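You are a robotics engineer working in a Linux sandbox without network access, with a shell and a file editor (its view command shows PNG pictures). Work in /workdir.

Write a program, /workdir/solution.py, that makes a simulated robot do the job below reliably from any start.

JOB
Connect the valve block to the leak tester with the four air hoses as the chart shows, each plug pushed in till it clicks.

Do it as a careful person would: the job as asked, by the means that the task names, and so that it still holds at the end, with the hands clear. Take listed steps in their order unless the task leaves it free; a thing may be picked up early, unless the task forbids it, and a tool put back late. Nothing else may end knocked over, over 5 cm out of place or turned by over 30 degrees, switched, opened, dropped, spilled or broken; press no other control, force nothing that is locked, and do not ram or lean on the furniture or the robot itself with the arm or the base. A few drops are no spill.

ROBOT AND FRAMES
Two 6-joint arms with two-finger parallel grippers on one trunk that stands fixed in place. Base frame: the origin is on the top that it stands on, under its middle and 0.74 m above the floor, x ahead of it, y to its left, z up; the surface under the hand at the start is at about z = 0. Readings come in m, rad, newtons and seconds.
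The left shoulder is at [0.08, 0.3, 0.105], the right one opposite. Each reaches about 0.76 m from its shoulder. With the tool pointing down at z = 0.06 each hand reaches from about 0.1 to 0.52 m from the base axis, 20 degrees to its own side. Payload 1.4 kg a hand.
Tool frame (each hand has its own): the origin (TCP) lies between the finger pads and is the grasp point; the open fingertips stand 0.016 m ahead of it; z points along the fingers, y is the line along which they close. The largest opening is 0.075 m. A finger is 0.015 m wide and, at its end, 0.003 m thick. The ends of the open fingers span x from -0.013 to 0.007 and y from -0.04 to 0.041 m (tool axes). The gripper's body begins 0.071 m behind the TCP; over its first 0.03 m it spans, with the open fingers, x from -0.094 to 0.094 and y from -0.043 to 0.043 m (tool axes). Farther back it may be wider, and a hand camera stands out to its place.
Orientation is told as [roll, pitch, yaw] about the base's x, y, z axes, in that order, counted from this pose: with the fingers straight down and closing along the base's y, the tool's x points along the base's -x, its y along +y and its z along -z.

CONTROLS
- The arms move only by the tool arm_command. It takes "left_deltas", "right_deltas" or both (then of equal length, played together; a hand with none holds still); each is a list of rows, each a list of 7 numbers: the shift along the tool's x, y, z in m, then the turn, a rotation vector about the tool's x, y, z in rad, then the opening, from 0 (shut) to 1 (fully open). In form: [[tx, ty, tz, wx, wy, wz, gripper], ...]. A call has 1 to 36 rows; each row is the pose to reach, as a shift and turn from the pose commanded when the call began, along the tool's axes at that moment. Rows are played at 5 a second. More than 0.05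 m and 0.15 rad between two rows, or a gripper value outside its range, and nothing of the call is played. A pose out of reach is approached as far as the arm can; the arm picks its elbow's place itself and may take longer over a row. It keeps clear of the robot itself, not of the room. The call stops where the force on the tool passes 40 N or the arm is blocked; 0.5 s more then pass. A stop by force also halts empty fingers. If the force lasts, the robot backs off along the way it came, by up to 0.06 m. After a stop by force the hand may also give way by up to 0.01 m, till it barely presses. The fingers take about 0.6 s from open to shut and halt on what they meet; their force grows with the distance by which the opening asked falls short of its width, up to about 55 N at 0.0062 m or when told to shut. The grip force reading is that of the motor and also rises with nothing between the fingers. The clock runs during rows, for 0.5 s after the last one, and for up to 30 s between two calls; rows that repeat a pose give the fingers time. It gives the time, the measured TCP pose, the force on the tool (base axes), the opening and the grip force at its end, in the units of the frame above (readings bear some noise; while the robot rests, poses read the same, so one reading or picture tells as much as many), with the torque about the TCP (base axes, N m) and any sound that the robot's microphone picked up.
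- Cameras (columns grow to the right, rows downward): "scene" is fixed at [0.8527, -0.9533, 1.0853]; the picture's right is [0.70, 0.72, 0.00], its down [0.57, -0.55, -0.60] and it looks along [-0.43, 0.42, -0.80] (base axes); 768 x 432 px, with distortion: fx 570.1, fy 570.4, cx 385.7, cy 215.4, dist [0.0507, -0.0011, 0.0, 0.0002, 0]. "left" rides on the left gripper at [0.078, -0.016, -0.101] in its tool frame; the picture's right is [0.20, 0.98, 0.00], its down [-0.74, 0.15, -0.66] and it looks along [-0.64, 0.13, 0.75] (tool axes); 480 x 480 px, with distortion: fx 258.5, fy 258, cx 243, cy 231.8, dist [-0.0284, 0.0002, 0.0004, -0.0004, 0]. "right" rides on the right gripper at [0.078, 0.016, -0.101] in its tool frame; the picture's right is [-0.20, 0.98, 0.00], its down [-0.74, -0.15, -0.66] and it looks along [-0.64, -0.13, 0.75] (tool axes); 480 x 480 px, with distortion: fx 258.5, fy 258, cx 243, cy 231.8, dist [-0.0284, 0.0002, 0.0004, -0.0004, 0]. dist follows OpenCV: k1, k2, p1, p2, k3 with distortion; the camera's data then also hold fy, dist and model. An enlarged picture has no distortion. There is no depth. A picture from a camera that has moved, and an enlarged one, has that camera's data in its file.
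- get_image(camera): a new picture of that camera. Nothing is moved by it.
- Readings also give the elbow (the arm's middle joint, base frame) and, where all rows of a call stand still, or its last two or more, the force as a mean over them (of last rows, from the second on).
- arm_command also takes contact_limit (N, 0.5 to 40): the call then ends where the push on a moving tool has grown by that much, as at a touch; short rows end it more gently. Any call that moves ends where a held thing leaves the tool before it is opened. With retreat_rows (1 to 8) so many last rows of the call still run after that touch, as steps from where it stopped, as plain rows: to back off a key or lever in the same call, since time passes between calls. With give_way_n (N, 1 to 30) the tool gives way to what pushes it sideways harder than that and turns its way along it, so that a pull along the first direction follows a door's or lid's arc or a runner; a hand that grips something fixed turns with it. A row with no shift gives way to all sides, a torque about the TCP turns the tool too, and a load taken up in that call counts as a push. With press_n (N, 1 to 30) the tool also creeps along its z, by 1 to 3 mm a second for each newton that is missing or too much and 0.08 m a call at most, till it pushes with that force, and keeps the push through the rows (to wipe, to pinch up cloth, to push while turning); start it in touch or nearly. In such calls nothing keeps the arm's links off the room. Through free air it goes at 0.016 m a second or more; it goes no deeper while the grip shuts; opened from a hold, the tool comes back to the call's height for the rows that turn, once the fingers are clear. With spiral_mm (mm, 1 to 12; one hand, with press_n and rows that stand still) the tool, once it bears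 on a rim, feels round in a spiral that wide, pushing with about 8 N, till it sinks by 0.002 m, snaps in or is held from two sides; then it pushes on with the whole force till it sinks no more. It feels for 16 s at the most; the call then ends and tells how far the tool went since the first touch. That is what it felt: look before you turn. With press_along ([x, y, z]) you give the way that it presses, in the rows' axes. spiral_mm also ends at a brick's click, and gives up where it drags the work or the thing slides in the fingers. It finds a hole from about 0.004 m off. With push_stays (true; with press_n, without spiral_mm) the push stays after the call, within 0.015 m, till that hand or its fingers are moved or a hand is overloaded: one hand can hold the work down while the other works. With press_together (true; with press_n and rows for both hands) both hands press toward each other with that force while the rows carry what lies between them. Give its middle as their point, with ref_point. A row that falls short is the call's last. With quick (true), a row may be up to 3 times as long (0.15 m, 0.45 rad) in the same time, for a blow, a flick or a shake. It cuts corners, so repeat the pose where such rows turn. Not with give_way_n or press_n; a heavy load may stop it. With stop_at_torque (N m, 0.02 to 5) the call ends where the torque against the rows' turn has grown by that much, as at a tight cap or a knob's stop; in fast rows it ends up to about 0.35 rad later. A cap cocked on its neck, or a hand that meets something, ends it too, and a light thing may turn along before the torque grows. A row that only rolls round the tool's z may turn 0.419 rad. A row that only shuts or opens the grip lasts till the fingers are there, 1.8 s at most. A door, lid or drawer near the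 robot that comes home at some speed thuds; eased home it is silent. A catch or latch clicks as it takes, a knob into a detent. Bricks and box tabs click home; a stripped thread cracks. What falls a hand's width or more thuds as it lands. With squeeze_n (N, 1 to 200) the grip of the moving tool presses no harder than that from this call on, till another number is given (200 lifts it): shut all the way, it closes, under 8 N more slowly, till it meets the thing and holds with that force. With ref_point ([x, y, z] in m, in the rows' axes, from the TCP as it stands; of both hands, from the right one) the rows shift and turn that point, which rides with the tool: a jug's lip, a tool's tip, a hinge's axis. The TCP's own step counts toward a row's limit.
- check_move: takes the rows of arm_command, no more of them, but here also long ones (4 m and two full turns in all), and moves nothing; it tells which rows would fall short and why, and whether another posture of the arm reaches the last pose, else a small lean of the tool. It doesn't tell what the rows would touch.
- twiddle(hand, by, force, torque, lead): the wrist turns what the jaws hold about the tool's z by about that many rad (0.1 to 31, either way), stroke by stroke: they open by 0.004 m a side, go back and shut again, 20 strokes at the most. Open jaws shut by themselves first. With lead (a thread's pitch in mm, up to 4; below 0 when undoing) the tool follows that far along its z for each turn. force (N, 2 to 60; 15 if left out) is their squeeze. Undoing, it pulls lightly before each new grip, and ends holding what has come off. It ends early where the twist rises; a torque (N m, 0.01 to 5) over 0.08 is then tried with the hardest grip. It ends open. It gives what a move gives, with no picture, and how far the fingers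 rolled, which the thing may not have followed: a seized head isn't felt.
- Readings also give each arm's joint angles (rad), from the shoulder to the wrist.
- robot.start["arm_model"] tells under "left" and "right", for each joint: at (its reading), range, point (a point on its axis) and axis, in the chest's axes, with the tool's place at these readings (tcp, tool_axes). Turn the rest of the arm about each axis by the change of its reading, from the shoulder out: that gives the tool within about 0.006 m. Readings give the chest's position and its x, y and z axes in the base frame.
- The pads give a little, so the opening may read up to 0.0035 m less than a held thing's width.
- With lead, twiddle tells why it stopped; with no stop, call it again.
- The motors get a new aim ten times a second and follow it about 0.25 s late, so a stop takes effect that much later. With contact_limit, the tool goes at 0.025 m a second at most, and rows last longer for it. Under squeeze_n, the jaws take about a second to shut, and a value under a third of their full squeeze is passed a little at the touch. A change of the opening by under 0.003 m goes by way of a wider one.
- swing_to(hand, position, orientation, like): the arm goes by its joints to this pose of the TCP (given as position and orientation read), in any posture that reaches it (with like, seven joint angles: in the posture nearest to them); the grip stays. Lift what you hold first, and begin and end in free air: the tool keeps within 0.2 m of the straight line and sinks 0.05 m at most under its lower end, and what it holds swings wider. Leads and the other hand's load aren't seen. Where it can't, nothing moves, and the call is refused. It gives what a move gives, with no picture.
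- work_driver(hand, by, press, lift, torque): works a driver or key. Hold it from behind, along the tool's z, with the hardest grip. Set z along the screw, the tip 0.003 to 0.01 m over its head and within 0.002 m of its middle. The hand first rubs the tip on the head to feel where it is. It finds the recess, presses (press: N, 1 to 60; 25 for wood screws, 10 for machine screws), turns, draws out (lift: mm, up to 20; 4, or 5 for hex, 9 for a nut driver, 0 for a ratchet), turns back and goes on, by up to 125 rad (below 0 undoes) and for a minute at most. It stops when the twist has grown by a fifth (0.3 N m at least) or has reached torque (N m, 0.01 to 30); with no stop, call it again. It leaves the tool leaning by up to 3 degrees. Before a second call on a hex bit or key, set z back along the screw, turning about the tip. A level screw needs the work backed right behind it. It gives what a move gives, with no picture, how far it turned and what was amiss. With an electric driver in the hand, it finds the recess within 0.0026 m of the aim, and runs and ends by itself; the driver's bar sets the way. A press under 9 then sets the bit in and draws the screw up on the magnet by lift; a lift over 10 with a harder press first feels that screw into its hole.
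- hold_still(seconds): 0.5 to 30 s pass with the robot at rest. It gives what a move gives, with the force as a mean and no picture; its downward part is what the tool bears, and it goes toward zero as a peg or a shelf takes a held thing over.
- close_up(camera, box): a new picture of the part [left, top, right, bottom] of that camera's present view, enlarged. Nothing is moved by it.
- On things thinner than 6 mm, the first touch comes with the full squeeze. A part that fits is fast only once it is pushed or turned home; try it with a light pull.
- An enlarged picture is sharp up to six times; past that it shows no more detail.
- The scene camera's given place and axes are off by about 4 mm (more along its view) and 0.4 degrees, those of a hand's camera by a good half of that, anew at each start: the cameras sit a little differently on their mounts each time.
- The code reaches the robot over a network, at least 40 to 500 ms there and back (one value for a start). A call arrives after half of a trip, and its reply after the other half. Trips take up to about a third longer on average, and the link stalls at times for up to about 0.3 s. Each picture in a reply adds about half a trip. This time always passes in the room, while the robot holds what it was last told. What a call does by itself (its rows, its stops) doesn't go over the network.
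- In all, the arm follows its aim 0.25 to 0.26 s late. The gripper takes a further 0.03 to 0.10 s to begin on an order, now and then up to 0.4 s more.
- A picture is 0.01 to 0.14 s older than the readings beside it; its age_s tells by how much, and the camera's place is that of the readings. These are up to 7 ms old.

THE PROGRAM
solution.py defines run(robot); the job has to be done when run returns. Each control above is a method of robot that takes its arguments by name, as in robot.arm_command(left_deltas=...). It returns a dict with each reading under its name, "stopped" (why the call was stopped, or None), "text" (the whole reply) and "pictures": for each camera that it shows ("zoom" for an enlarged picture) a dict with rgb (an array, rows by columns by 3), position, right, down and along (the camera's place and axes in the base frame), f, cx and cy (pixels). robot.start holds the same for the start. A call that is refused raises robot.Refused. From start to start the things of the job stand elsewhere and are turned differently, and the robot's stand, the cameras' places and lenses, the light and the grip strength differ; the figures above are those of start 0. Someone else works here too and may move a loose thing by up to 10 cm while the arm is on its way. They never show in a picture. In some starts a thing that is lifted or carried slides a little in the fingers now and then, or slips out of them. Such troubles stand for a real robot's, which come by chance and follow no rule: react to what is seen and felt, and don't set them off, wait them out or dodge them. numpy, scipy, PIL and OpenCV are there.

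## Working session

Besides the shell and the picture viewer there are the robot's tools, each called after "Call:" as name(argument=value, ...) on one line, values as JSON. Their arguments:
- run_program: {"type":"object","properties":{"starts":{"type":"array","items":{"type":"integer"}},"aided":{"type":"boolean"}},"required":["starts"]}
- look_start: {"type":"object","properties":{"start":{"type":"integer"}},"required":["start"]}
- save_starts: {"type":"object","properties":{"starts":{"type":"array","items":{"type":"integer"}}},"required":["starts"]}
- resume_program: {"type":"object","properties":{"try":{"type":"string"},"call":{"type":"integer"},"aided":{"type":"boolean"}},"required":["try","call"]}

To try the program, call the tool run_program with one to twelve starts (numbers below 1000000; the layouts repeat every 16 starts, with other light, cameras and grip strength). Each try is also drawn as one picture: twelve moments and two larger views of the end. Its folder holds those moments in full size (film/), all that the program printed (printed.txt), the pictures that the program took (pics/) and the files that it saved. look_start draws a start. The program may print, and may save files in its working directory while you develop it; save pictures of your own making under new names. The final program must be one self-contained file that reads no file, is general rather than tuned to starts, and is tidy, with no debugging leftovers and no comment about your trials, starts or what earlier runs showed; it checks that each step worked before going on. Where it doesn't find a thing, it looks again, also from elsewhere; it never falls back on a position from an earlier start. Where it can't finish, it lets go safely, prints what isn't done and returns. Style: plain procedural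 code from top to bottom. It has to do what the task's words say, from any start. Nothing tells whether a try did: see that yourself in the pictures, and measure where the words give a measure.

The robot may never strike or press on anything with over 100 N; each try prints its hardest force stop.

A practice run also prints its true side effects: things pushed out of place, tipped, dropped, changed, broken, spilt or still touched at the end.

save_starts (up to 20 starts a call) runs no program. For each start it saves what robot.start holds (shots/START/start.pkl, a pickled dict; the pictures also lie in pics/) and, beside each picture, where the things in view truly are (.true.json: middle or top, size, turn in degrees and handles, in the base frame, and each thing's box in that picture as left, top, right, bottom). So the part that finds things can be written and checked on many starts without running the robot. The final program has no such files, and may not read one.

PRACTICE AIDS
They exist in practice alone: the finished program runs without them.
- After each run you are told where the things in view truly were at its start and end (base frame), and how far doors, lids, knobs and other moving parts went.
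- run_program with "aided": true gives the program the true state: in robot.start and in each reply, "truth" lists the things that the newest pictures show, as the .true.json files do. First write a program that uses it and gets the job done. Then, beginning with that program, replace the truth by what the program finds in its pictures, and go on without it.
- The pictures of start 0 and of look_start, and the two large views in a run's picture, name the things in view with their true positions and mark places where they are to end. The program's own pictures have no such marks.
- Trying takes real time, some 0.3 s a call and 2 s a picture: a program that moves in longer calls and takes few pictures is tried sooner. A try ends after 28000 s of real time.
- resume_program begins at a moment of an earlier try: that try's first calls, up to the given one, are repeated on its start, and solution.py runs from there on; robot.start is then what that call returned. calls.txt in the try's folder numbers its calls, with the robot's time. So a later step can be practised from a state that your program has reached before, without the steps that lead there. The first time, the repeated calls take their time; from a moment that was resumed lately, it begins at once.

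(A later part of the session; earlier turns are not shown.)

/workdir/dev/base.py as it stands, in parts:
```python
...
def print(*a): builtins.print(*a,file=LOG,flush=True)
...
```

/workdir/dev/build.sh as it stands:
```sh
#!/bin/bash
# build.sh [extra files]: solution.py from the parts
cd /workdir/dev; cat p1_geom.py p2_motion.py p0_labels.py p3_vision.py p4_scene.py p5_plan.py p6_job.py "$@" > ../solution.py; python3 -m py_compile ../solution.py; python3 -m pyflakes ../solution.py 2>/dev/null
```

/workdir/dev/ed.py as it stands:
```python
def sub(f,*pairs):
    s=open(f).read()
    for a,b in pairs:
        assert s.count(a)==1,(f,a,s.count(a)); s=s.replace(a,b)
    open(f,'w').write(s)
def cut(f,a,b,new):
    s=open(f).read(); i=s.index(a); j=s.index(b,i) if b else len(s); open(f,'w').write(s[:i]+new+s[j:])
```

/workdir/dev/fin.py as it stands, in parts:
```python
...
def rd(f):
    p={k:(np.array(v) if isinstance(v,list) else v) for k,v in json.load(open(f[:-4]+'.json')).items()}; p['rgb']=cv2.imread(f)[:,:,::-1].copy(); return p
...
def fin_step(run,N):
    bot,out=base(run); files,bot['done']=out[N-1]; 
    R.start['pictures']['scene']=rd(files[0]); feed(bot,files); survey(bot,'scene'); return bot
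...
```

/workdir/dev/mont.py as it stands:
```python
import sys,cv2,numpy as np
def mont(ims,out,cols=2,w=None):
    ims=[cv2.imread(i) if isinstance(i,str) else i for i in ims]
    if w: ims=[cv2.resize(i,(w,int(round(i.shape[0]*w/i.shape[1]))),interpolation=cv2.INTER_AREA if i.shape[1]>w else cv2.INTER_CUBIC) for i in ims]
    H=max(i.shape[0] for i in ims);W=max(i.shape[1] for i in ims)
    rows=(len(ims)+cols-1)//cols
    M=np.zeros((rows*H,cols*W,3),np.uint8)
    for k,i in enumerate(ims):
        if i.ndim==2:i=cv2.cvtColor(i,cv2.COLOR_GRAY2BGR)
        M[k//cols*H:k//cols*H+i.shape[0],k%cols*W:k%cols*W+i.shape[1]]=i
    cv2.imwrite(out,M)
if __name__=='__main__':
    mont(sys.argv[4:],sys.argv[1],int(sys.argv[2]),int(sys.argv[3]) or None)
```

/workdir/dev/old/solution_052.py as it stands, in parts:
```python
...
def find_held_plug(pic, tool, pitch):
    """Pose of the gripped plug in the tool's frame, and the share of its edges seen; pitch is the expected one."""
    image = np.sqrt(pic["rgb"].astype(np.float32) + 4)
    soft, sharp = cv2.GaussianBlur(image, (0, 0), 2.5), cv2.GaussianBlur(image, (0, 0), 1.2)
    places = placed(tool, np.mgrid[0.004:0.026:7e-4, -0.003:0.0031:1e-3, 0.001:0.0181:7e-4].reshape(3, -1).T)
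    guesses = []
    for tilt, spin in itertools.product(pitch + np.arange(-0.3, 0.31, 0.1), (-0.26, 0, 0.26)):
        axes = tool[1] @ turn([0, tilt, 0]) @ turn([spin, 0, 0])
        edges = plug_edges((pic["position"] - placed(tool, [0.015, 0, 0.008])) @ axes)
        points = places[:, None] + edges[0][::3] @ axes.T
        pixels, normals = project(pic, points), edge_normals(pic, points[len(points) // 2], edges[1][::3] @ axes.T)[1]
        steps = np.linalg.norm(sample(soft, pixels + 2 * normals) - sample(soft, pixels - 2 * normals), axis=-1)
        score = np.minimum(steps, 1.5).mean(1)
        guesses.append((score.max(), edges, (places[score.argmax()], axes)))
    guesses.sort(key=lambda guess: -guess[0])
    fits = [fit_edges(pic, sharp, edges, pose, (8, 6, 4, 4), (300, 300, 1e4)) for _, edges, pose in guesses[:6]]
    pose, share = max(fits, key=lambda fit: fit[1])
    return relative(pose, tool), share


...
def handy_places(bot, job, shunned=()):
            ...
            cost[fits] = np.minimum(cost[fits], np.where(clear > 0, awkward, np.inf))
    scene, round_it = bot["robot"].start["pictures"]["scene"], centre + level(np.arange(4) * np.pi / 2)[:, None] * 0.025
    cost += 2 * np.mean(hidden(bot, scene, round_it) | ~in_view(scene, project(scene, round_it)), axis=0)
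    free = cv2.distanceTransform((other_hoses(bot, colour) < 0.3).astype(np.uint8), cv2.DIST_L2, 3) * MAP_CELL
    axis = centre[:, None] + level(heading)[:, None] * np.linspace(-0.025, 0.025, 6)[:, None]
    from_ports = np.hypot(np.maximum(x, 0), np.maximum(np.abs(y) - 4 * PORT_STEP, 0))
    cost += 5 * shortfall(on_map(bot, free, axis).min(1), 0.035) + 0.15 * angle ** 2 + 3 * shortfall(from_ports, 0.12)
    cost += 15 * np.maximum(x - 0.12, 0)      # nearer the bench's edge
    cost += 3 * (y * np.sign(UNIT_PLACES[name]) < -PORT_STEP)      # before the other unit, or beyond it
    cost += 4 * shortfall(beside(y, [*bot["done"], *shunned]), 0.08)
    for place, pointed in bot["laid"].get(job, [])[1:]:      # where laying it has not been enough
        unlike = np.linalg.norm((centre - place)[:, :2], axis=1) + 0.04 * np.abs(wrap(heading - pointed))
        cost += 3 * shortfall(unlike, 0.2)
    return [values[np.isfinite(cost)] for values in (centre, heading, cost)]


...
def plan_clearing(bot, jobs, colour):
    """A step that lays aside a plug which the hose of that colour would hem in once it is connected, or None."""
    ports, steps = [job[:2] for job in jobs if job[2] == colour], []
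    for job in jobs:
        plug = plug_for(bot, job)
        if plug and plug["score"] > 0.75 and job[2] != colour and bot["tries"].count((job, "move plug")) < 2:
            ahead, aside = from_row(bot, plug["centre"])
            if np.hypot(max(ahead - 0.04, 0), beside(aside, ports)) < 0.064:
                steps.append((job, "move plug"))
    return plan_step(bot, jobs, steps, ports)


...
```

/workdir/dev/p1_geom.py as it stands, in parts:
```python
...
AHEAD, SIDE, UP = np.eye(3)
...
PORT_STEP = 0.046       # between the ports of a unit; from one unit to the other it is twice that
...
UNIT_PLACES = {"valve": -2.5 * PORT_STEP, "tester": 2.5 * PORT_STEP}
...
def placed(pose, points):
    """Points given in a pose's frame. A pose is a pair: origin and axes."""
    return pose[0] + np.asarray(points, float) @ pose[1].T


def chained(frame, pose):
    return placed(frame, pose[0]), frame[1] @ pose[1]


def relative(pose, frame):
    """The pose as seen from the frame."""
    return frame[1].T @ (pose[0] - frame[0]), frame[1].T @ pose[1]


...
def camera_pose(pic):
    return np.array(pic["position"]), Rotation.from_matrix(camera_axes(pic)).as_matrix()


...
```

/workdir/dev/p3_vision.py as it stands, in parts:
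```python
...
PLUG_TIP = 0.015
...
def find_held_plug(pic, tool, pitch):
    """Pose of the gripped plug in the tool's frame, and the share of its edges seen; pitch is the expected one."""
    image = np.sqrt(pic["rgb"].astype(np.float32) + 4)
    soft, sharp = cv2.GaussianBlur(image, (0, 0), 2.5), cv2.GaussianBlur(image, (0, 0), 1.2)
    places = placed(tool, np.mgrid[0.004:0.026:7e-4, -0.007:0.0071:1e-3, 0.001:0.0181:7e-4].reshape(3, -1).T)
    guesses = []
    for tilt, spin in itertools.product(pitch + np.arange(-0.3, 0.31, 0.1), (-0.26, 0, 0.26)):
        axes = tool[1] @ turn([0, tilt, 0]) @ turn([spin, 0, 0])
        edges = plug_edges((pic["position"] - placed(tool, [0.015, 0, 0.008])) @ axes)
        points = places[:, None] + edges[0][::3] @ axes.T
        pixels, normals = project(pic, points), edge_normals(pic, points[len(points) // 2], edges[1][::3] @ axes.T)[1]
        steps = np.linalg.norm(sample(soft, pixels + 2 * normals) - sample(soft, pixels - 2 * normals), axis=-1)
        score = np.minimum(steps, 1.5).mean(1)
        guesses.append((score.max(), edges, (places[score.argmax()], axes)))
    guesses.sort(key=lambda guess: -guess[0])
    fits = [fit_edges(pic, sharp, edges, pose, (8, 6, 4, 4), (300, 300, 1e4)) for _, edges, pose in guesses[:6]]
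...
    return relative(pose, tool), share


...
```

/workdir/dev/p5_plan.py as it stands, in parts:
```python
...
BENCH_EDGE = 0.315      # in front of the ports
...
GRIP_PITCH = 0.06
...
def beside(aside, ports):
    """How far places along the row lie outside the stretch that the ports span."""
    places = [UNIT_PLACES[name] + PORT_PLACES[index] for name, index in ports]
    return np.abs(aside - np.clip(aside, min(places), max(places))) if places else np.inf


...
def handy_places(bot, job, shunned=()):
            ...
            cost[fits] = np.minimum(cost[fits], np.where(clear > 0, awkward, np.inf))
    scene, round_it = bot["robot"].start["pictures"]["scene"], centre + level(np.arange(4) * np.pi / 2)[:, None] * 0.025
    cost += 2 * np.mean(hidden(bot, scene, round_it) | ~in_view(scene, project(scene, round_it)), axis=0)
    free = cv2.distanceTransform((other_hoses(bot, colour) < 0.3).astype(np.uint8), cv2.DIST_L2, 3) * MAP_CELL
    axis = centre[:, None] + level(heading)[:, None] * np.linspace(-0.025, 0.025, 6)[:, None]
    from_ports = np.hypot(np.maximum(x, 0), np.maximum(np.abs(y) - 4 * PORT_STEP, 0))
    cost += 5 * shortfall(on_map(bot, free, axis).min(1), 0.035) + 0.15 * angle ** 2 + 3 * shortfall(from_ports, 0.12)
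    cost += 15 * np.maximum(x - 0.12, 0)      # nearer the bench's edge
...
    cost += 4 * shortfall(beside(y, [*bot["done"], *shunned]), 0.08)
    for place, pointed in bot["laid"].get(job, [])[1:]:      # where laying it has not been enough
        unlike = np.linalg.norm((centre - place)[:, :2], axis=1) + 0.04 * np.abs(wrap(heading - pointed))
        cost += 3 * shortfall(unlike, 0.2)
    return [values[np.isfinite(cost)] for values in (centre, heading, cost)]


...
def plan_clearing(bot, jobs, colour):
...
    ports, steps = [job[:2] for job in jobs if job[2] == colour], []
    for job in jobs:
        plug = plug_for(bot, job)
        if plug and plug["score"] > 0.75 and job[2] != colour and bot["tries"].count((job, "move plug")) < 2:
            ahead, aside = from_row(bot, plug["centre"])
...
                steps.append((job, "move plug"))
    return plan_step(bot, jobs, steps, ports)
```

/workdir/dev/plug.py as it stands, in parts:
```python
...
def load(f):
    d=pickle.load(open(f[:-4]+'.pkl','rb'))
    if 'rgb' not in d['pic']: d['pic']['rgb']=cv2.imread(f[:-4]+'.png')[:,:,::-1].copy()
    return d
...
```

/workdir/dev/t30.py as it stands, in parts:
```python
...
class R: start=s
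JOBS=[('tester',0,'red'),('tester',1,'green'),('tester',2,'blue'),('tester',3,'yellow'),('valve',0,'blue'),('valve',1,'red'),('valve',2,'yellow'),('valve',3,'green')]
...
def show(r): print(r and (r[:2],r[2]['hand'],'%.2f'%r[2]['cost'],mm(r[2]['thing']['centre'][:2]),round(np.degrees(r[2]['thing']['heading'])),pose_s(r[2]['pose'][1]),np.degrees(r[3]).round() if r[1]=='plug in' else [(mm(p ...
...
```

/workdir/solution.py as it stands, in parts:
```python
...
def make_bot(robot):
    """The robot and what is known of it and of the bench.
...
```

```bash
cd /workdir/dev; cp ../solution.py old/solution_052.py; cat > fix29.py <<'E'
from ed import *
import re
s=open('p1_geom.py').read(); s2=re.sub(r'def applied\(matrices, vectors\):\n.*?\n\n\n','',s,flags=re.S,count=1); assert s2!=s; open('p1_geom.py','w').write(s2)
sub('p3_vision.py',('-0.003:0.0031:1e-3, 0.001','-0.007:0.0071:1e-3, 0.001'),
('''    pose, share = max(fits, key=lambda fit: fit[1])
    return relative(pose, tool), share''','''    pose, share = fits[np.argmax([fit[1] + guess[0] / 3 for fit, guess in zip(fits, guesses)])]
    return relative(pose, tool), share'''))
sub('p5_plan.py',('cost += 3 * (y * np.sign(UNIT_PLACES[name]) < -PORT_STEP)','cost += 4.5 * (y * np.sign(UNIT_PLACES[name]) < -PORT_STEP)'),
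('''    """A step that lays aside a plug which the hose of that colour would hem in once it is connected, or None."""
''','''    """A step that lays aside a plug which the hose of that colour would hem in or push off the bench, or None."""
'''),
('''            if np.hypot(max(ahead - 0.04, 0), beside(aside, ports)) < 0.064:
''','''            hemmed = np.hypot(max(ahead - 0.04, 0), beside(aside, ports)) < 0.064
            exposed = colour in bot["done"].values() and job[2] not in bot["done"].values()
            if hemmed or (exposed and ahead > BENCH_EDGE - 0.06 and bot["peril"][job[2]] > 1.1):
'''))
E
python3 fix29.py; ./build.sh; diff old/solution_052.py ../solution.py; awk 'length>120' ../solution.py | wc -l
cat > t79.py <<'E'
from fin import *
D_=pickle.load(open('t76.pkl','rb')); n=0
for run,L in D_.items():
    for p,h,c in L:
        a,b=c[c[:6,1].argmax()],c[(c[:6,1]+c[:6,0]/3).argmax()]; n+=a[1]>0.55
        if a[1]>0.55 and np.linalg.norm(a[5:8]-b[5:8])>1.5: print(p[8:],a[[1,2,4,5,6,7]].round(2),b[[1,2,4,5,6,7]].round(2))
print(n)
R.start=pickle.load(open('../shots/304/start.pkl','rb')); bot=make_bot(R); pic=rd('../runs/052_start304/pics/486_zoom.png')
p,s=find_held_plug(pic,chained(camera_pose(pic),bot['mount']['right']),-GRIP_PITCH); print(mm(placed(p,AHEAD*PLUG_TIP)),s)
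for N in (5,6,9):
    bot=fin_step('052_start304',N); show(plan_clearing(bot,[j for j in JOBS if j[:2] not in bot['done']],'green'))
E
python3 t79.py; mkdir -p old/c21; cp p[0-6]_*.py old/c21/
```

```text
69,72d68
< def applied(matrices, vectors):
<     return (matrices @ np.asarray(vectors, float)[..., None])[..., 0]
< 
< 
718c714
<     places = placed(tool, np.mgrid[0.004:0.026:7e-4, -0.003:0.0031:1e-3, 0.001:0.0181:7e-4].reshape(3, -1).T)
---
>     places = placed(tool, np.mgrid[0.004:0.026:7e-4, -0.007:0.0071:1e-3, 0.001:0.0181:7e-4].reshape(3, -1).T)
730c726
<     pose, share = max(fits, key=lambda fit: fit[1])
---
>     pose, share = fits[np.argmax([fit[1] + guess[0] / 3 for fit, guess in zip(fits, guesses)])]
1209c1205
<     cost += 3 * (y * np.sign(UNIT_PLACES[name]) < -PORT_STEP)      # before the other unit, or beyond it
---
>     cost += 4.5 * (y * np.sign(UNIT_PLACES[name]) < -PORT_STEP)      # before the other unit, or beyond it
1370c1366
<     """A step that lays aside a plug which the hose of that colour would hem in once it is connected, or None."""
---
>     """A step that lays aside a plug which the hose of that colour would hem in or push off the bench, or None."""
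1376c1372,1374
<             if np.hypot(max(ahead - 0.04, 0), beside(aside, ports)) < 0.064:
---
>             hemmed = np.hypot(max(ahead - 0.04, 0), beside(aside, ports)) < 0.064
>             exposed = colour in bot["done"].values() and job[2] not in bot["done"].values()
>             if hemmed or (exposed and ahead > BENCH_EDGE - 0.06 and bot["peril"][job[2]] > 1.1):
0
052_start304/pics/090_zoom.png [ 0.68  1.2   4.46 28.08  5.28 14.04] [ 0.67  1.17  7.92 27.42  5.04 16.36]
040_start178/039_rz.png [ 0.7   1.12  2.63 32.21  2.98  4.99] [ 0.69  1.11  6.39 31.62  2.54  7.47]
049_start200/125_rz.png [ 0.69  1.03  1.4  21.05 -2.15 17.25] [ 0.66  1.12  6.85 23.44 -1.58 14.01]
049_start230/081_lz.png [ 0.62  1.09 -1.72 28.96 -1.61  9.56] [ 0.6   1.12  3.39 27.63 -1.38 13.92]
049_start282/174_rz.png [ 0.66  1.09 -1.66 31.99 -0.34  7.45] [ 0.63  1.14  2.7  30.53 -0.71 11.53]
049_start250/055_rz.png [ 0.62  1.1   2.69 31.42  0.6  10.22] [ 0.6   1.08  6.05 30.85  0.33 12.61]
344
[33.3, 5.0, 12.5] 0.711864406779661
None
((('valve', 1, 'red'), 'move plug'), 'right', '0.93', [577.1, -413.7], 285, [275.0, -0.0, -20.0], [([425.0, -576.9, 70.0], [240.0, 0.0, 0.0]), ([425.0, -576.9, 20.0], [240.0, 0.0, 0.0])])
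None
```

```bash
cd /workdir/dev; python3 - <<'E'
from ed import *
sub('p3_vision.py',('fits[np.argmax([fit[1] + guess[0] / 3 for fit, guess in zip(fits, guesses)])]','max(fits, key=lambda fit: fit[1])'))
E
./build.sh; diff old/solution_052.py ../solution.py | grep -c '^[<>]'; grep -c "applied\|log(" ../solution.py; cp p[0-6]_*.py old/c21/
```

```text
14
0
```

Call:
run_program(starts=[320,321,322,323,326,327,328,329,330,331,333,334])

```text
start 320: the program ran to its end; ended at 545 s after 448 calls; force stops 0; side effects: none; picture: runs/054_start320/film.png
truly, at the start (base frame, m): blue air hose middle [0.467, -0.223, 0.004]; blue hose plug middle [0.424, -0.528, 0.008], turned 178.0 degrees; blue hose plug middle [0.462, 0.086, 0.008], turned -157.0 degrees; red air hose middle [0.433, -0.186, 0.005]; red hose plug middle [0.512, -0.483, 0.008], turned 41.0 degrees; red hose plug middle [0.392, 0.119, 0.008], turned -171.0 degrees; yellow air hose middle [0.335, -0.406, 0.004]; yellow hose plug middle [0.319, -0.715, 0.008], turned -179.0 degrees; yellow hose plug middle [0.35, -0.096, 0.008], turned -180.0 degrees; green air hose middle [0.529, -0.272, 0.004]; green hose plug middle [0.52, -0.582, 0.008], turned -165.0 degrees; green hose plug middle [0.535, 0.038, 0.008], turned -164.0 degrees; hose chart middle [0.072, -0.74, 0.133], turned 83.0 degrees
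truly, at the end (base frame, m): blue air hose middle [0.469, -0.325, 0.021]; blue hose plug middle [0.325, -0.484, 0.045], turned -99.0 degrees; blue hose plug middle [0.325, -0.162, 0.045], turned 90.0 degrees; red air hose middle [0.479, -0.327, 0.026]; red hose plug middle [0.325, -0.438, 0.045], turned -90.0 degrees; red hose plug middle [0.325, -0.254, 0.045], turned -89.0 degrees; yellow air hose middle [0.464, -0.286, 0.025]; yellow hose plug middle [0.325, -0.392, 0.045], turned 90.0 degrees; yellow hose plug middle [0.325, -0.116, 0.045], turned 89.0 degrees; green air hose middle [0.482, -0.292, 0.024]; green hose plug middle [0.325, -0.346, 0.045], turned 90.0 degrees; green hose plug middle [0.325, -0.208, 0.045], turned -84.0 degrees
All four hoses are connected.

start 321: the program ran to its end; ended at 651 s after 633 calls; force stops 0; side effects: none; picture: runs/054_start321/film.png
truly, at the start (base frame, m): blue air hose middle [0.379, -0.203, 0.004]; blue hose plug middle [0.369, -0.513, 0.008], turned -179.0 degrees; blue hose plug middle [0.391, 0.106, 0.008], turned -177.0 degrees; red air hose middle [0.485, -0.396, 0.005]; red hose plug middle [0.47, -0.703, 0.008], turned -9.0 degrees; red hose plug middle [0.537, -0.092, 0.008], turned -176.0 degrees; yellow air hose middle [0.414, -0.318, 0.004]; yellow hose plug middle [0.412, -0.627, 0.008], turned -164.0 degrees; yellow hose plug middle [0.467, -0.015, 0.008], turned 71.0 degrees; green air hose middle [0.488, -0.28, 0.004]; green hose plug middle [0.534, -0.586, 0.008], turned -173.0 degrees; green hose plug middle [0.444, 0.025, 0.008], turned -77.0 degrees; hose chart middle [-0.016, -0.663, 0.133], turned 85.0 degrees
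truly, at the end (base frame, m): blue air hose middle [0.468, -0.322, 0.02]; blue hose plug middle [0.325, -0.484, 0.045], turned -90.0 degrees; blue hose plug middle [0.325, -0.162, 0.045], turned 91.0 degrees; red air hose middle [0.478, -0.34, 0.022]; red hose plug middle [0.325, -0.438, 0.045], turned -88.0 degrees; red hose plug middle [0.325, -0.254, 0.045], turned -88.0 degrees; yellow air hose middle [0.47, -0.279, 0.023]; yellow hose plug middle [0.325, -0.392, 0.045], turned -94.0 degrees; yellow hose plug middle [0.325, -0.116, 0.045], turned 89.0 degrees; green air hose middle [0.481, -0.296, 0.026]; green hose plug middle [0.325, -0.346, 0.045], turned 92.0 degrees; green hose plug middle [0.325, -0.208, 0.045], turned 90.0 degrees; hose chart middle [-0.016, -0.663, 0.133], turned 85.0 degrees
All four hoses are connected.

start 322: the program ran to its end; ended at 429 s after 459 calls; force stops 0; side effects: none; picture: runs/054_start322/film.png
truly, at the start (base frame, m): blue air hose middle [0.472, -0.346, 0.004]; blue hose plug middle [0.46, -0.655, 0.008], turned -176.0 degrees; blue hose plug middle [0.472, -0.037, 0.008], turned 178.0 degrees; red air hose middle [0.503, -0.198, 0.005]; red hose plug middle [0.424, -0.498, 0.008], turned 139.0 degrees; red hose plug middle [0.53, 0.108, 0.008], turned -165.0 degrees; yellow air hose middle [0.381, -0.268, 0.004]; yellow hose plug middle [0.398, -0.577, 0.008], turned -173.0 degrees; yellow hose plug middle [0.362, 0.042, 0.008], turned -173.0 degrees; green air hose middle [0.535, -0.135, 0.005]; green hose plug middle [0.579, -0.438, 0.008], turned -171.0 degrees; green hose plug middle [0.418, 0.148, 0.008], turned 19.0 degrees; hose chart middle [-0.011, -0.711, 0.133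], turned 94.0 degrees
truly, at the end (base frame, m): blue air hose middle [0.466, -0.322, 0.02]; blue hose plug middle [0.325, -0.484, 0.045], turned -91.0 degrees; blue hose plug middle [0.325, -0.162, 0.045], turned -92.0 degrees; red air hose middle [0.476, -0.33, 0.023]; red hose plug middle [0.325, -0.438, 0.045], turned -91.0 degrees; red hose plug middle [0.325, -0.254, 0.045], turned -90.0 degrees; yellow air hose middle [0.473, -0.273, 0.025]; yellow hose plug middle [0.325, -0.392, 0.045], turned 90.0 degrees; yellow hose plug middle [0.325, -0.116, 0.045], turned 89.0 degrees; green air hose middle [0.479, -0.285, 0.025]; green hose plug middle [0.325, -0.346, 0.045], turned 96.0 degrees; green hose plug middle [0.325, -0.208, 0.045], turned 90.0 degrees
All four hoses are connected.

start 323: the program ran to its end; ended at 534 s after 519 calls; force stops 0; side effects: none; picture: runs/054_start323/film.png
truly, at the start (base frame, m): blue air hose middle [0.338, -0.187, 0.004]; blue hose plug middle [0.345, -0.497, 0.008], turned -175.0 degrees; blue hose plug middle [0.332, 0.123, 0.008], turned -173.0 degrees; red air hose middle [0.446, -0.253, 0.005]; red hose plug middle [0.431, -0.561, 0.008], turned -18.0 degrees; red hose plug middle [0.439, 0.056, 0.008], turned -172.0 degrees; yellow air hose middle [0.438, -0.323, 0.007]; yellow hose plug middle [0.48, -0.629, 0.008], turned 6.0 degrees; yellow hose plug middle [0.376, -0.02, 0.008], turned -165.0 degrees; green air hose middle [0.493, -0.167, 0.004]; green hose plug middle [0.504, -0.477, 0.008], turned -174.0 degrees; green hose plug middle [0.481, 0.143, 0.008], turned -172.0 degrees; hose chart middle [0.06, -0.682, 0.133], turned 99.0 degrees
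truly, at the end (base frame, m): blue air hose middle [0.458, -0.306, 0.02]; blue hose plug middle [0.325, -0.484, 0.045], turned -90.0 degrees; blue hose plug middle [0.325, -0.162, 0.045], turned 93.0 degrees; red air hose middle [0.458, -0.289, 0.024]; red hose plug middle [0.325, -0.437, 0.045], turned -92.0 degrees; red hose plug middle [0.325, -0.254, 0.045], turned -90.0 degrees; yellow air hose middle [0.462, -0.283, 0.023]; yellow hose plug middle [0.325, -0.392, 0.045], turned -90.0 degrees; yellow hose plug middle [0.325, -0.116, 0.045], turned -89.0 degrees; green air hose middle [0.482, -0.291, 0.025]; green hose plug middle [0.325, -0.346, 0.045], turned -93.0 degrees; green hose plug middle [0.325, -0.208, 0.045], turned -88.0 degrees; hose chart middle [0.06, -0.682, 0.133], turned 99.0 degrees
All four hoses are connected.

start 326: the program ran to its end; ended at 1014 s after 657 calls; force stops 0; side effects: none; picture: runs/054_start326/film.png
truly, at the start (base frame, m): blue air hose middle [0.461, -0.236, 0.004]; blue hose plug middle [0.441, -0.546, 0.008], turned -180.0 degrees; blue hose plug middle [0.482, 0.073, 0.008], turned -177.0 degrees; red air hose middle [0.566, -0.395, 0.004]; red hose plug middle [0.555, -0.705, 0.008], turned 179.0 degrees; red hose plug middle [0.58, -0.086, 0.008], turned 180.0 degrees; yellow air hose middle [0.383, -0.409, 0.008]; yellow hose plug middle [0.374, -0.098, 0.008], turned 1.0 degrees; green air hose middle [0.395, -0.388, 0.004]; green hose plug middle [0.434, -0.08, 0.008], turned -169.0 degrees
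truly, at the end (base frame, m): blue air hose middle [0.467, -0.322, 0.02]; blue hose plug middle [0.325, -0.484, 0.045], turned -91.0 degrees; blue hose plug middle [0.325, -0.162, 0.045], turned 91.0 degrees; red air hose middle [0.482, -0.346, 0.026]; red hose plug middle [0.325, -0.438, 0.045], turned -90.0 degrees; red hose plug middle [0.325, -0.254, 0.045], turned -90.0 degrees; yellow air hose middle [0.466, -0.248, 0.028]; yellow hose plug middle [0.325, -0.392, 0.045], turned 91.0 degrees; yellow hose plug middle [0.325, -0.116, 0.045], turned 90.0 degrees; green air hose middle [0.454, -0.252, 0.031]; green hose plug middle [0.325, -0.346, 0.045], turned -109.0 degrees; green hose plug middle [0.325, -0.208, 0.045], turned -91.0 degrees; hose chart middle [0.041, -0.696, 0.133], turned 96.0 degrees
All four hoses are connected.

start 327: the program ran to its end; ended at 539 s after 471 calls; force stops 0; side effects: none; picture: runs/054_start327/film.png
truly, at the start (base frame, m): blue air hose middle [0.351, -0.221, 0.006]; blue hose plug middle [0.343, -0.531, 0.008], turned -178.0 degrees; blue hose plug middle [0.38, 0.088, 0.008], turned -3.0 degrees; red air hose middle [0.578, -0.302, 0.004]; red hose plug middle [0.559, -0.612, 0.008], turned 178.0 degrees; red hose plug middle [0.6, 0.007, 0.008], turned 178.0 degrees; yellow air hose middle [0.388, -0.323, 0.004]; yellow hose plug middle [0.398, -0.631, 0.008], turned -168.0 degrees; yellow hose plug middle [0.335, -0.019, 0.008], turned -103.0 degrees; green air hose middle [0.474, -0.171, 0.004]; green hose plug middle [0.489, -0.48, 0.008], turned -173.0 degrees; green hose plug middle [0.458, 0.139, 0.008], turned -171.0 degrees; hose chart middle [0.048, -0.713, 0.133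], turned 93.0 degrees
truly, at the end (base frame, m): blue air hose middle [0.468, -0.313, 0.022]; blue hose plug middle [0.325, -0.484, 0.045], turned 91.0 degrees; blue hose plug middle [0.325, -0.162, 0.045], turned 90.0 degrees; red air hose middle [0.472, -0.324, 0.026]; red hose plug middle [0.325, -0.438, 0.045], turned -89.0 degrees; red hose plug middle [0.325, -0.254, 0.045], turned -82.0 degrees; yellow air hose middle [0.472, -0.265, 0.021]; yellow hose plug middle [0.325, -0.392, 0.045], turned -92.0 degrees; yellow hose plug middle [0.325, -0.116, 0.045], turned 91.0 degrees; green air hose middle [0.481, -0.297, 0.023]; green hose plug middle [0.325, -0.346, 0.045], turned -91.0 degrees; green hose plug middle [0.325, -0.208, 0.045], turned 89.0 degrees
All four hoses are connected.

start 328: the program ran to its end; ended at 539 s after 446 calls; force stops 0; side effects: none; picture: runs/054_start328/film.png
truly, at the start (base frame, m): blue air hose middle [0.459, -0.336, 0.005]; blue hose plug middle [0.483, -0.644, 0.008], turned -145.0 degrees; blue hose plug middle [0.465, -0.029, 0.008], turned -179.0 degrees; red air hose middle [0.489, -0.4, 0.005]; red hose plug middle [0.444, -0.705, 0.008], turned 174.0 degrees; red hose plug middle [0.562, -0.101, 0.008], turned -14.0 degrees; yellow air hose middle [0.394, -0.303, 0.004]; yellow hose plug middle [0.388, -0.613, 0.008], turned -177.0 degrees; yellow hose plug middle [0.398, 0.007, 0.008], turned -178.0 degrees; green air hose middle [0.448, -0.338, 0.007]; green hose plug middle [0.427, -0.647, 0.008], turned -3.0 degrees; green hose plug middle [0.502, -0.038, 0.008], turned 150.0 degrees; hose chart middle [-0.009, -0.639, 0.133], turned 79.0 degrees
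truly, at the end (base frame, m): blue air hose middle [0.469, -0.321, 0.021]; blue hose plug middle [0.325, -0.484, 0.045], turned 90.0 degrees; blue hose plug middle [0.325, -0.162, 0.045], turned 90.0 degrees; red air hose middle [0.476, -0.327, 0.023]; red hose plug middle [0.325, -0.438, 0.045], turned 92.0 degrees; red hose plug middle [0.325, -0.254, 0.045], turned -86.0 degrees; yellow air hose middle [0.469, -0.281, 0.023]; yellow hose plug middle [0.325, -0.392, 0.045], turned 89.0 degrees; yellow hose plug middle [0.325, -0.116, 0.045], turned 90.0 degrees; green air hose middle [0.48, -0.295, 0.028]; green hose plug middle [0.325, -0.346, 0.045], turned -90.0 degrees; green hose plug middle [0.325, -0.208, 0.045], turned 92.0 degrees; hose chart middle [-0.009, -0.639, 0.133], turned 79.0 degrees
All four hoses are connected.

start 329: the program ran to its end; ended at 457 s after 477 calls; force stops 0; side effects: none; picture: runs/054_start329/film.png
truly, at the start (base frame, m): blue air hose middle [0.441, -0.313, 0.005]; blue hose plug middle [0.435, -0.622, 0.008], turned -176.0 degrees; blue hose plug middle [0.471, -0.008, 0.008], turned 79.0 degrees; red air hose middle [0.44, -0.245, 0.007]; red hose plug middle [0.463, -0.551, 0.008], turned 77.0 degrees; red hose plug middle [0.461, 0.063, 0.008], turned -179.0 degrees; yellow air hose middle [0.38, -0.274, 0.004]; yellow hose plug middle [0.35, -0.582, 0.008], turned 178.0 degrees; green air hose middle [0.512, -0.337, 0.004]; green hose plug middle [0.475, -0.645, 0.008], turned 178.0 degrees; green hose plug middle [0.549, -0.029, 0.008], turned -180.0 degrees
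truly, at the end (base frame, m): blue air hose middle [0.468, -0.324, 0.02]; blue hose plug middle [0.325, -0.484, 0.045], turned -91.0 degrees; blue hose plug middle [0.325, -0.162, 0.045], turned 91.0 degrees; red air hose middle [0.476, -0.324, 0.023]; red hose plug middle [0.325, -0.438, 0.045], turned -92.0 degrees; red hose plug middle [0.325, -0.254, 0.045], turned -90.0 degrees; yellow air hose middle [0.47, -0.28, 0.026]; yellow hose plug middle [0.325, -0.392, 0.045], turned 90.0 degrees; yellow hose plug middle [0.325, -0.116, 0.045], turned 89.0 degrees; green air hose middle [0.479, -0.304, 0.024]; green hose plug middle [0.325, -0.346, 0.045], turned -100.0 degrees; green hose plug middle [0.325, -0.208, 0.045], turned -85.0 degrees
All four hoses are connected.

start 330: the program ran to its end; ended at 637 s after 527 calls; force stops 0; side effects: none; picture: runs/054_start330/film.png
truly, at the start (base frame, m): blue air hose middle [0.377, -0.304, 0.007]; blue hose plug middle [0.333, -0.606, 0.009], turned -15.0 degrees; blue hose plug middle [0.325, -0.006, 0.008], turned -158.0 degrees; red air hose middle [0.51, -0.355, 0.005]; red hose plug middle [0.464, -0.657, 0.008], turned 173.0 degrees; red hose plug middle [0.542, -0.048, 0.008], turned 179.0 degrees; yellow air hose middle [0.487, -0.433, 0.007]; yellow hose plug middle [0.525, -0.734, 0.008], turned -172.0 degrees; yellow hose plug middle [0.373, -0.16, 0.008], turned 45.0 degrees; green air hose middle [0.44, -0.183, 0.005]; green hose plug middle [0.342, -0.469, 0.008], turned -45.0 degrees; green hose plug middle [0.472, 0.123, 0.008], turned -180.0 degrees; hose chart middle [0.008, -0.667, 0.133], turned 91.0 degrees
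truly, at the end (base frame, m): blue air hose middle [0.468, -0.306, 0.022]; blue hose plug middle [0.325, -0.483, 0.045], turned -143.0 degrees; blue hose plug middle [0.325, -0.162, 0.045], turned -89.0 degrees; red air hose middle [0.465, -0.324, 0.027]; red hose plug middle [0.325, -0.438, 0.045], turned 89.0 degrees; red hose plug middle [0.325, -0.254, 0.045], turned -89.0 degrees; yellow air hose middle [0.471, -0.272, 0.021]; yellow hose plug middle [0.325, -0.392, 0.045], turned -90.0 degrees; yellow hose plug middle [0.325, -0.116, 0.045], turned -88.0 degrees; green air hose middle [0.477, -0.274, 0.032]; green hose plug middle [0.325, -0.346, 0.045], turned 89.0 degrees; green hose plug middle [0.325, -0.208, 0.045], turned -92.0 degrees; hose chart middle [0.008, -0.667, 0.133], turned 91.0 degrees
All four hoses are connected.

start 331: the program ran to its end; ended at 483 s after 478 calls; force stops 0; side effects: none; picture: runs/054_start331/film.png
truly, at the start (base frame, m): blue air hose middle [0.411, -0.335, 0.005]; blue hose plug middle [0.332, -0.632, 0.008], turned 72.0 degrees; blue hose plug middle [0.474, -0.032, 0.008], turned 172.0 degrees; red air hose middle [0.504, -0.195, 0.004]; red hose plug middle [0.437, -0.495, 0.008], turned -166.0 degrees; red hose plug middle [0.582, 0.102, 0.008], turned -175.0 degrees; yellow air hose middle [0.365, -0.447, 0.004]; yellow hose plug middle [0.36, -0.757, 0.008], turned -180.0 degrees; yellow hose plug middle [0.37, -0.136, 0.008], turned -172.0 degrees; green air hose middle [0.53, -0.273, 0.005]; green hose plug middle [0.484, -0.578, 0.008], turned -175.0 degrees; green hose plug middle [0.521, 0.035, 0.008], turned 67.0 degrees
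truly, at the end (base frame, m): blue air hose middle [0.469, -0.321, 0.022]; blue hose plug middle [0.325, -0.484, 0.045], turned -90.0 degrees; blue hose plug middle [0.325, -0.162, 0.045], turned 90.0 degrees; red air hose middle [0.477, -0.32, 0.026]; red hose plug middle [0.325, -0.438, 0.045], turned -91.0 degrees; red hose plug middle [0.325, -0.254, 0.045], turned -88.0 degrees; yellow air hose middle [0.47, -0.281, 0.023]; yellow hose plug middle [0.325, -0.392, 0.045], turned 89.0 degrees; yellow hose plug middle [0.325, -0.116, 0.045], turned 89.0 degrees; green air hose middle [0.482, -0.289, 0.023]; green hose plug middle [0.325, -0.346, 0.045], turned -92.0 degrees; green hose plug middle [0.325, -0.208, 0.045], turned -90.0 degrees
All four hoses are connected.

start 333: the program ran to its end; ended at 598 s after 460 calls; force stops 0; side effects: none; picture: runs/054_start333/film.png
truly, at the start (base frame, m): blue air hose middle [0.384, -0.198, 0.004]; blue hose plug middle [0.444, -0.498, 0.008], turned -172.0 degrees; blue hose plug middle [0.324, 0.103, 0.008], turned -167.0 degrees; red air hose middle [0.568, -0.38, 0.004]; red hose plug middle [0.552, -0.69, 0.008], turned 178.0 degrees; red hose plug middle [0.586, -0.071, 0.008], turned 179.0 degrees; yellow air hose middle [0.366, -0.277, 0.006]; yellow hose plug middle [0.441, -0.577, 0.008], turned 91.0 degrees; yellow hose plug middle [0.318, 0.028, 0.009], turned 93.0 degrees; green air hose middle [0.385, -0.377, 0.006]; green hose plug middle [0.356, -0.684, 0.009], turned 89.0 degrees; green hose plug middle [0.477, -0.084, 0.008], turned 8.0 degrees; hose chart middle [0.125, -0.701, 0.133], turned 105.0 degrees
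truly, at the end (base frame, m): blue air hose middle [0.468, -0.305, 0.024]; blue hose plug middle [0.325, -0.484, 0.045], turned -91.0 degrees; blue hose plug middle [0.325, -0.162, 0.045], turned 90.0 degrees; red air hose middle [0.475, -0.316, 0.026]; red hose plug middle [0.325, -0.438, 0.045], turned -91.0 degrees; red hose plug middle [0.325, -0.254, 0.045], turned -89.0 degrees; yellow air hose middle [0.466, -0.27, 0.023]; yellow hose plug middle [0.325, -0.392, 0.045], turned 89.0 degrees; yellow hose plug middle [0.325, -0.116, 0.045], turned -89.0 degrees; green air hose middle [0.482, -0.275, 0.025]; green hose plug middle [0.325, -0.346, 0.045], turned 91.0 degrees; green hose plug middle [0.325, -0.208, 0.045], turned 92.0 degrees; hose chart middle [0.125, -0.701, 0.133], turned 105.0 degrees
All four hoses are connected.

start 334: the program ran to its end; ended at 440 s after 435 calls; force stops 0; side effects: none; picture: runs/054_start334/film.png
truly, at the start (base frame, m): blue air hose middle [0.45, -0.304, 0.004]; blue hose plug middle [0.448, -0.614, 0.008], turned -168.0 degrees; blue hose plug middle [0.464, 0.006, 0.008], turned -173.0 degrees; red air hose middle [0.483, -0.442, 0.004]; red hose plug middle [0.47, -0.752, 0.008], turned -164.0 degrees; red hose plug middle [0.485, -0.131, 0.008], turned -170.0 degrees; yellow air hose middle [0.352, -0.274, 0.004]; yellow hose plug middle [0.327, -0.581, 0.008], turned 174.0 degrees; yellow hose plug middle [0.349, 0.036, 0.008], turned -173.0 degrees; green air hose middle [0.512, -0.252, 0.004]; green hose plug middle [0.522, -0.562, 0.008], turned -174.0 degrees; green hose plug middle [0.501, 0.058, 0.008], turned -172.0 degrees; hose chart middle [0.014, -0.717, 0.133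], turned 103.0 degrees
truly, at the end (base frame, m): blue air hose middle [0.462, -0.342, 0.02]; blue hose plug middle [0.325, -0.484, 0.045], turned 90.0 degrees; blue hose plug middle [0.325, -0.162, 0.045], turned 90.0 degrees; red air hose middle [0.476, -0.334, 0.025]; red hose plug middle [0.325, -0.438, 0.045], turned -91.0 degrees; red hose plug middle [0.325, -0.254, 0.045], turned -77.0 degrees; yellow air hose middle [0.467, -0.283, 0.022]; yellow hose plug middle [0.325, -0.392, 0.045], turned 90.0 degrees; yellow hose plug middle [0.325, -0.116, 0.045], turned 89.0 degrees; green air hose middle [0.479, -0.303, 0.029]; green hose plug middle [0.325, -0.346, 0.045], turned -94.0 degrees; green hose plug middle [0.325, -0.208, 0.045], turned -89.0 degrees
All four hoses are connected.
```

```bash
cd /workdir/dev; cmp ../solution.py ../runs/054_start334/solution.py && echo same; grep -n "open(\|pickle\|imread\|truth\|print(" ../solution.py; grep -n "^import\|^from" ../solution.py; python3 mont.py /workdir/view/a.png 3 560 $(for r in ../runs/054_start*; do ls $r/film/11_*; done); grep -il "thud\|left the tool\|slip" ../runs/054_start*/calls.txt; awk '{print NF}' ../runs/054_start*/calls.txt | sort | uniq -c
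```

```text
same
883:def match_print(pic, chart, name, row):
927:    orders += [best_order([match_print(zoom, fitted, name, row) for row in CHART_ROWS]) for name in PORTS]
1955:        print("Not done: no hose is connected; the", "chart" if bot["row"] else "units", "could not be made out.")
1963:        print(f"Not done: the {colour} hose is not fast in port {PORTS[name][index]} of the {name}.")
1965:        print("All four hoses are connected.")
6:import itertools
8:import cv2
9:import numpy as np
10:from scipy.sparse import csgraph
11:from scipy.spatial import KDTree
12:from scipy.spatial.transform import Rotation
   6010 4
```

View /workdir/view/a.png

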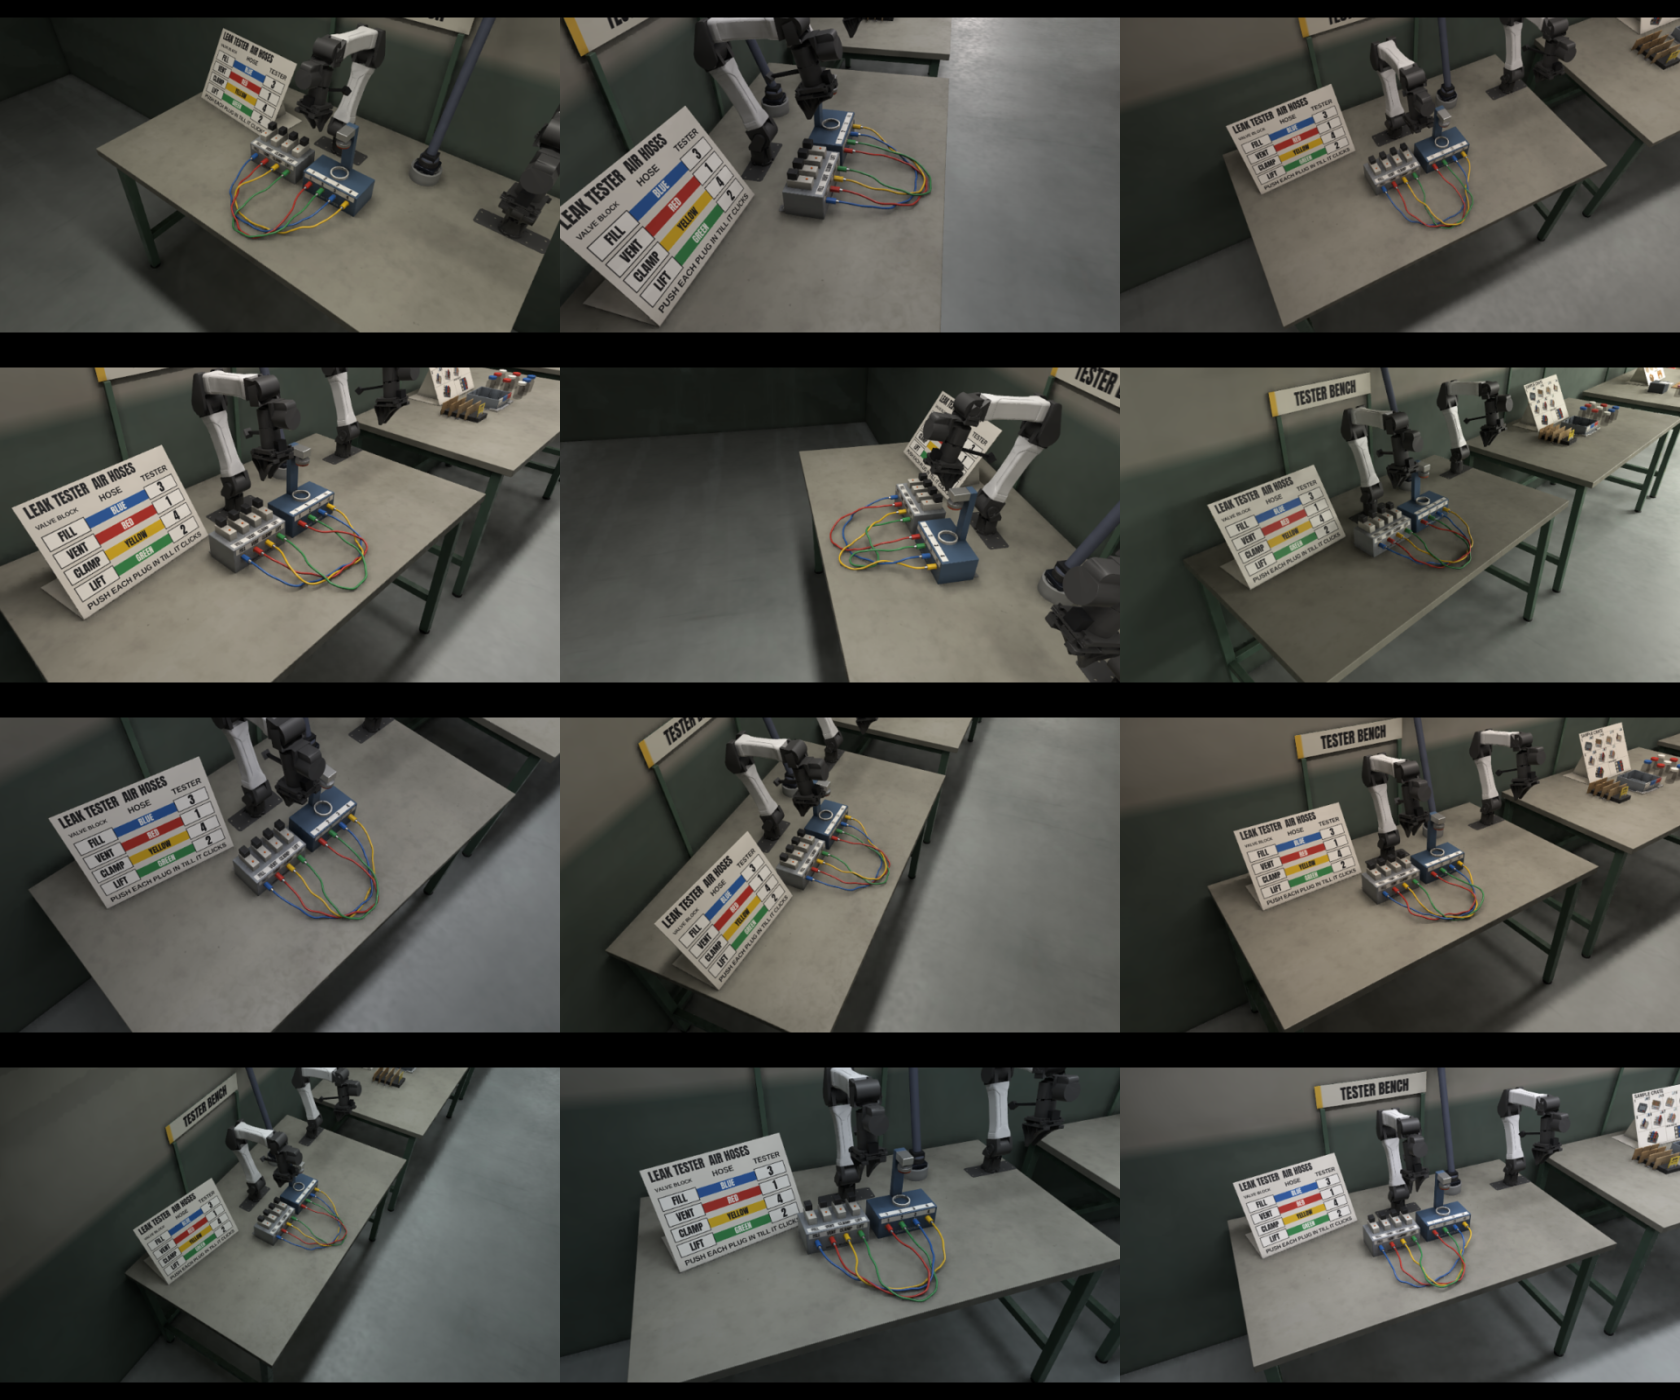

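Call:
run_program(starts=[304])

```text
start 304: the program ran to its end; ended at 662 s after 464 calls; force stops 0; side effects: none; picture: runs/055_start304/film.png
truly, at the start (base frame, m): blue air hose middle [0.467, -0.223, 0.004]; blue hose plug middle [0.424, -0.528, 0.008], turned 178.0 degrees; blue hose plug middle [0.462, 0.086, 0.008], turned -157.0 degrees; red air hose middle [0.433, -0.186, 0.005]; red hose plug middle [0.512, -0.483, 0.008], turned 41.0 degrees; red hose plug middle [0.392, 0.119, 0.008], turned -171.0 degrees; yellow air hose middle [0.335, -0.406, 0.004]; yellow hose plug middle [0.319, -0.715, 0.008], turned -179.0 degrees; yellow hose plug middle [0.35, -0.096, 0.008], turned -180.0 degrees; green air hose middle [0.529, -0.272, 0.004]; green hose plug middle [0.52, -0.582, 0.008], turned -165.0 degrees; green hose plug middle [0.535, 0.038, 0.008], turned -164.0 degrees; hose chart middle [0.072, -0.74, 0.133], turned 83.0 degrees
truly, at the end (base frame, m): blue air hose middle [0.468, -0.326, 0.021]; blue hose plug middle [0.325, -0.484, 0.045], turned -88.0 degrees; blue hose plug middle [0.325, -0.162, 0.045], turned 90.0 degrees; red air hose middle [0.473, -0.321, 0.024]; red hose plug middle [0.325, -0.438, 0.045], turned -92.0 degrees; red hose plug middle [0.325, -0.254, 0.045], turned -88.0 degrees; yellow air hose middle [0.473, -0.272, 0.022]; yellow hose plug middle [0.325, -0.392, 0.045], turned 91.0 degrees; yellow hose plug middle [0.325, -0.116, 0.045], turned 89.0 degrees; green air hose middle [0.481, -0.279, 0.023]; green hose plug middle [0.325, -0.346, 0.045], turned 117.0 degrees; green hose plug middle [0.325, -0.208, 0.045], turned 90.0 degrees
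All four hoses are connected.
```

```bash
cd /workdir/dev; cat > t80.py <<'E'
import glob,os
for r in sorted(glob.glob('../runs/05[45]_start*')):
    P=sorted((int(os.path.basename(f).split('_')[0]),os.path.basename(f)[:-4].split('_')[1]) for f in glob.glob(r+'/pics/*.png'))
    s=''.join({'scene':'S','zoom':'z','left':'h','right':'h'}[k] for n,k in P if n>19)
    steps=[x.lstrip('z') for x in s.split('S')]; print(r[8:],' '.join('%d/%d'%(x.count('h'),x.count('z')) for x in steps if x))
E
python3 t80.py
```

```text
054_start320 2/0 14/2 13/2 12/2 2/0 14/2 2/0 14/2 13/2 12/2 14/2
054_start321 2/0 13/2 14/2 13/2 2/0 2/0 2/0 2/0 1/2 1/2 1/2 1/2 1/2 1/2 1/2 1/2 1/2 1/2 1/2 1/2 1/2 1/2 1/2 1/2 2/0 2/0 14/2 12/2 3/0 13/2 12/2 13/3
054_start322 13/2 2/0 14/2 15/2 3/0 12/2 18/2 12/2 12/2 2/0 14/2
054_start323 12/2 3/0 12/2 2/0 13/2 2/0 3/0 12/2 12/2 2/0 3/0 15/2 13/2 18/2
054_start326 1/0 3/0 12/2 14/2 12/2 2/0 13/2 14/2 2/0 2/0 3/0 3/0 3/0 2/0 3/0 3/0 3/0 14/3 12/2 14/3
054_start327 3/0 12/2 13/2 15/2 3/0 12/2 14/2 3/0 2/0 12/2 13/2 18/2
054_start328 3/0 15/2 14/2 12/2 2/0 2/0 12/2 14/2 12/2 17/2 14/2
054_start329 2/0 12/2 14/2 14/2 13/2 3/0 13/2 3/0 2/0 13/2 12/4 20/3
054_start330 2/0 2/0 16/2 2/0 2/0 12/2 13/2 2/0 14/2 2/0 13/2 13/2 1/0 2/0 12/2 13/3
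054_start331 14/3 3/0 14/2 3/0 14/2 14/2 2/0 13/2 14/3 12/2 14/2
054_start333 2/0 13/2 13/2 13/2 2/0 2/0 13/2 3/0 16/2 13/2 13/2 14/2
054_start334 13/2 2/0 12/2 13/2 3/0 15/2 20/2 13/2 14/2 13/2
055_start304 2/0 12/2 14/2 2/0 14/2 2/0 13/2 3/0 13/2 15/2 16/2 16/2
```

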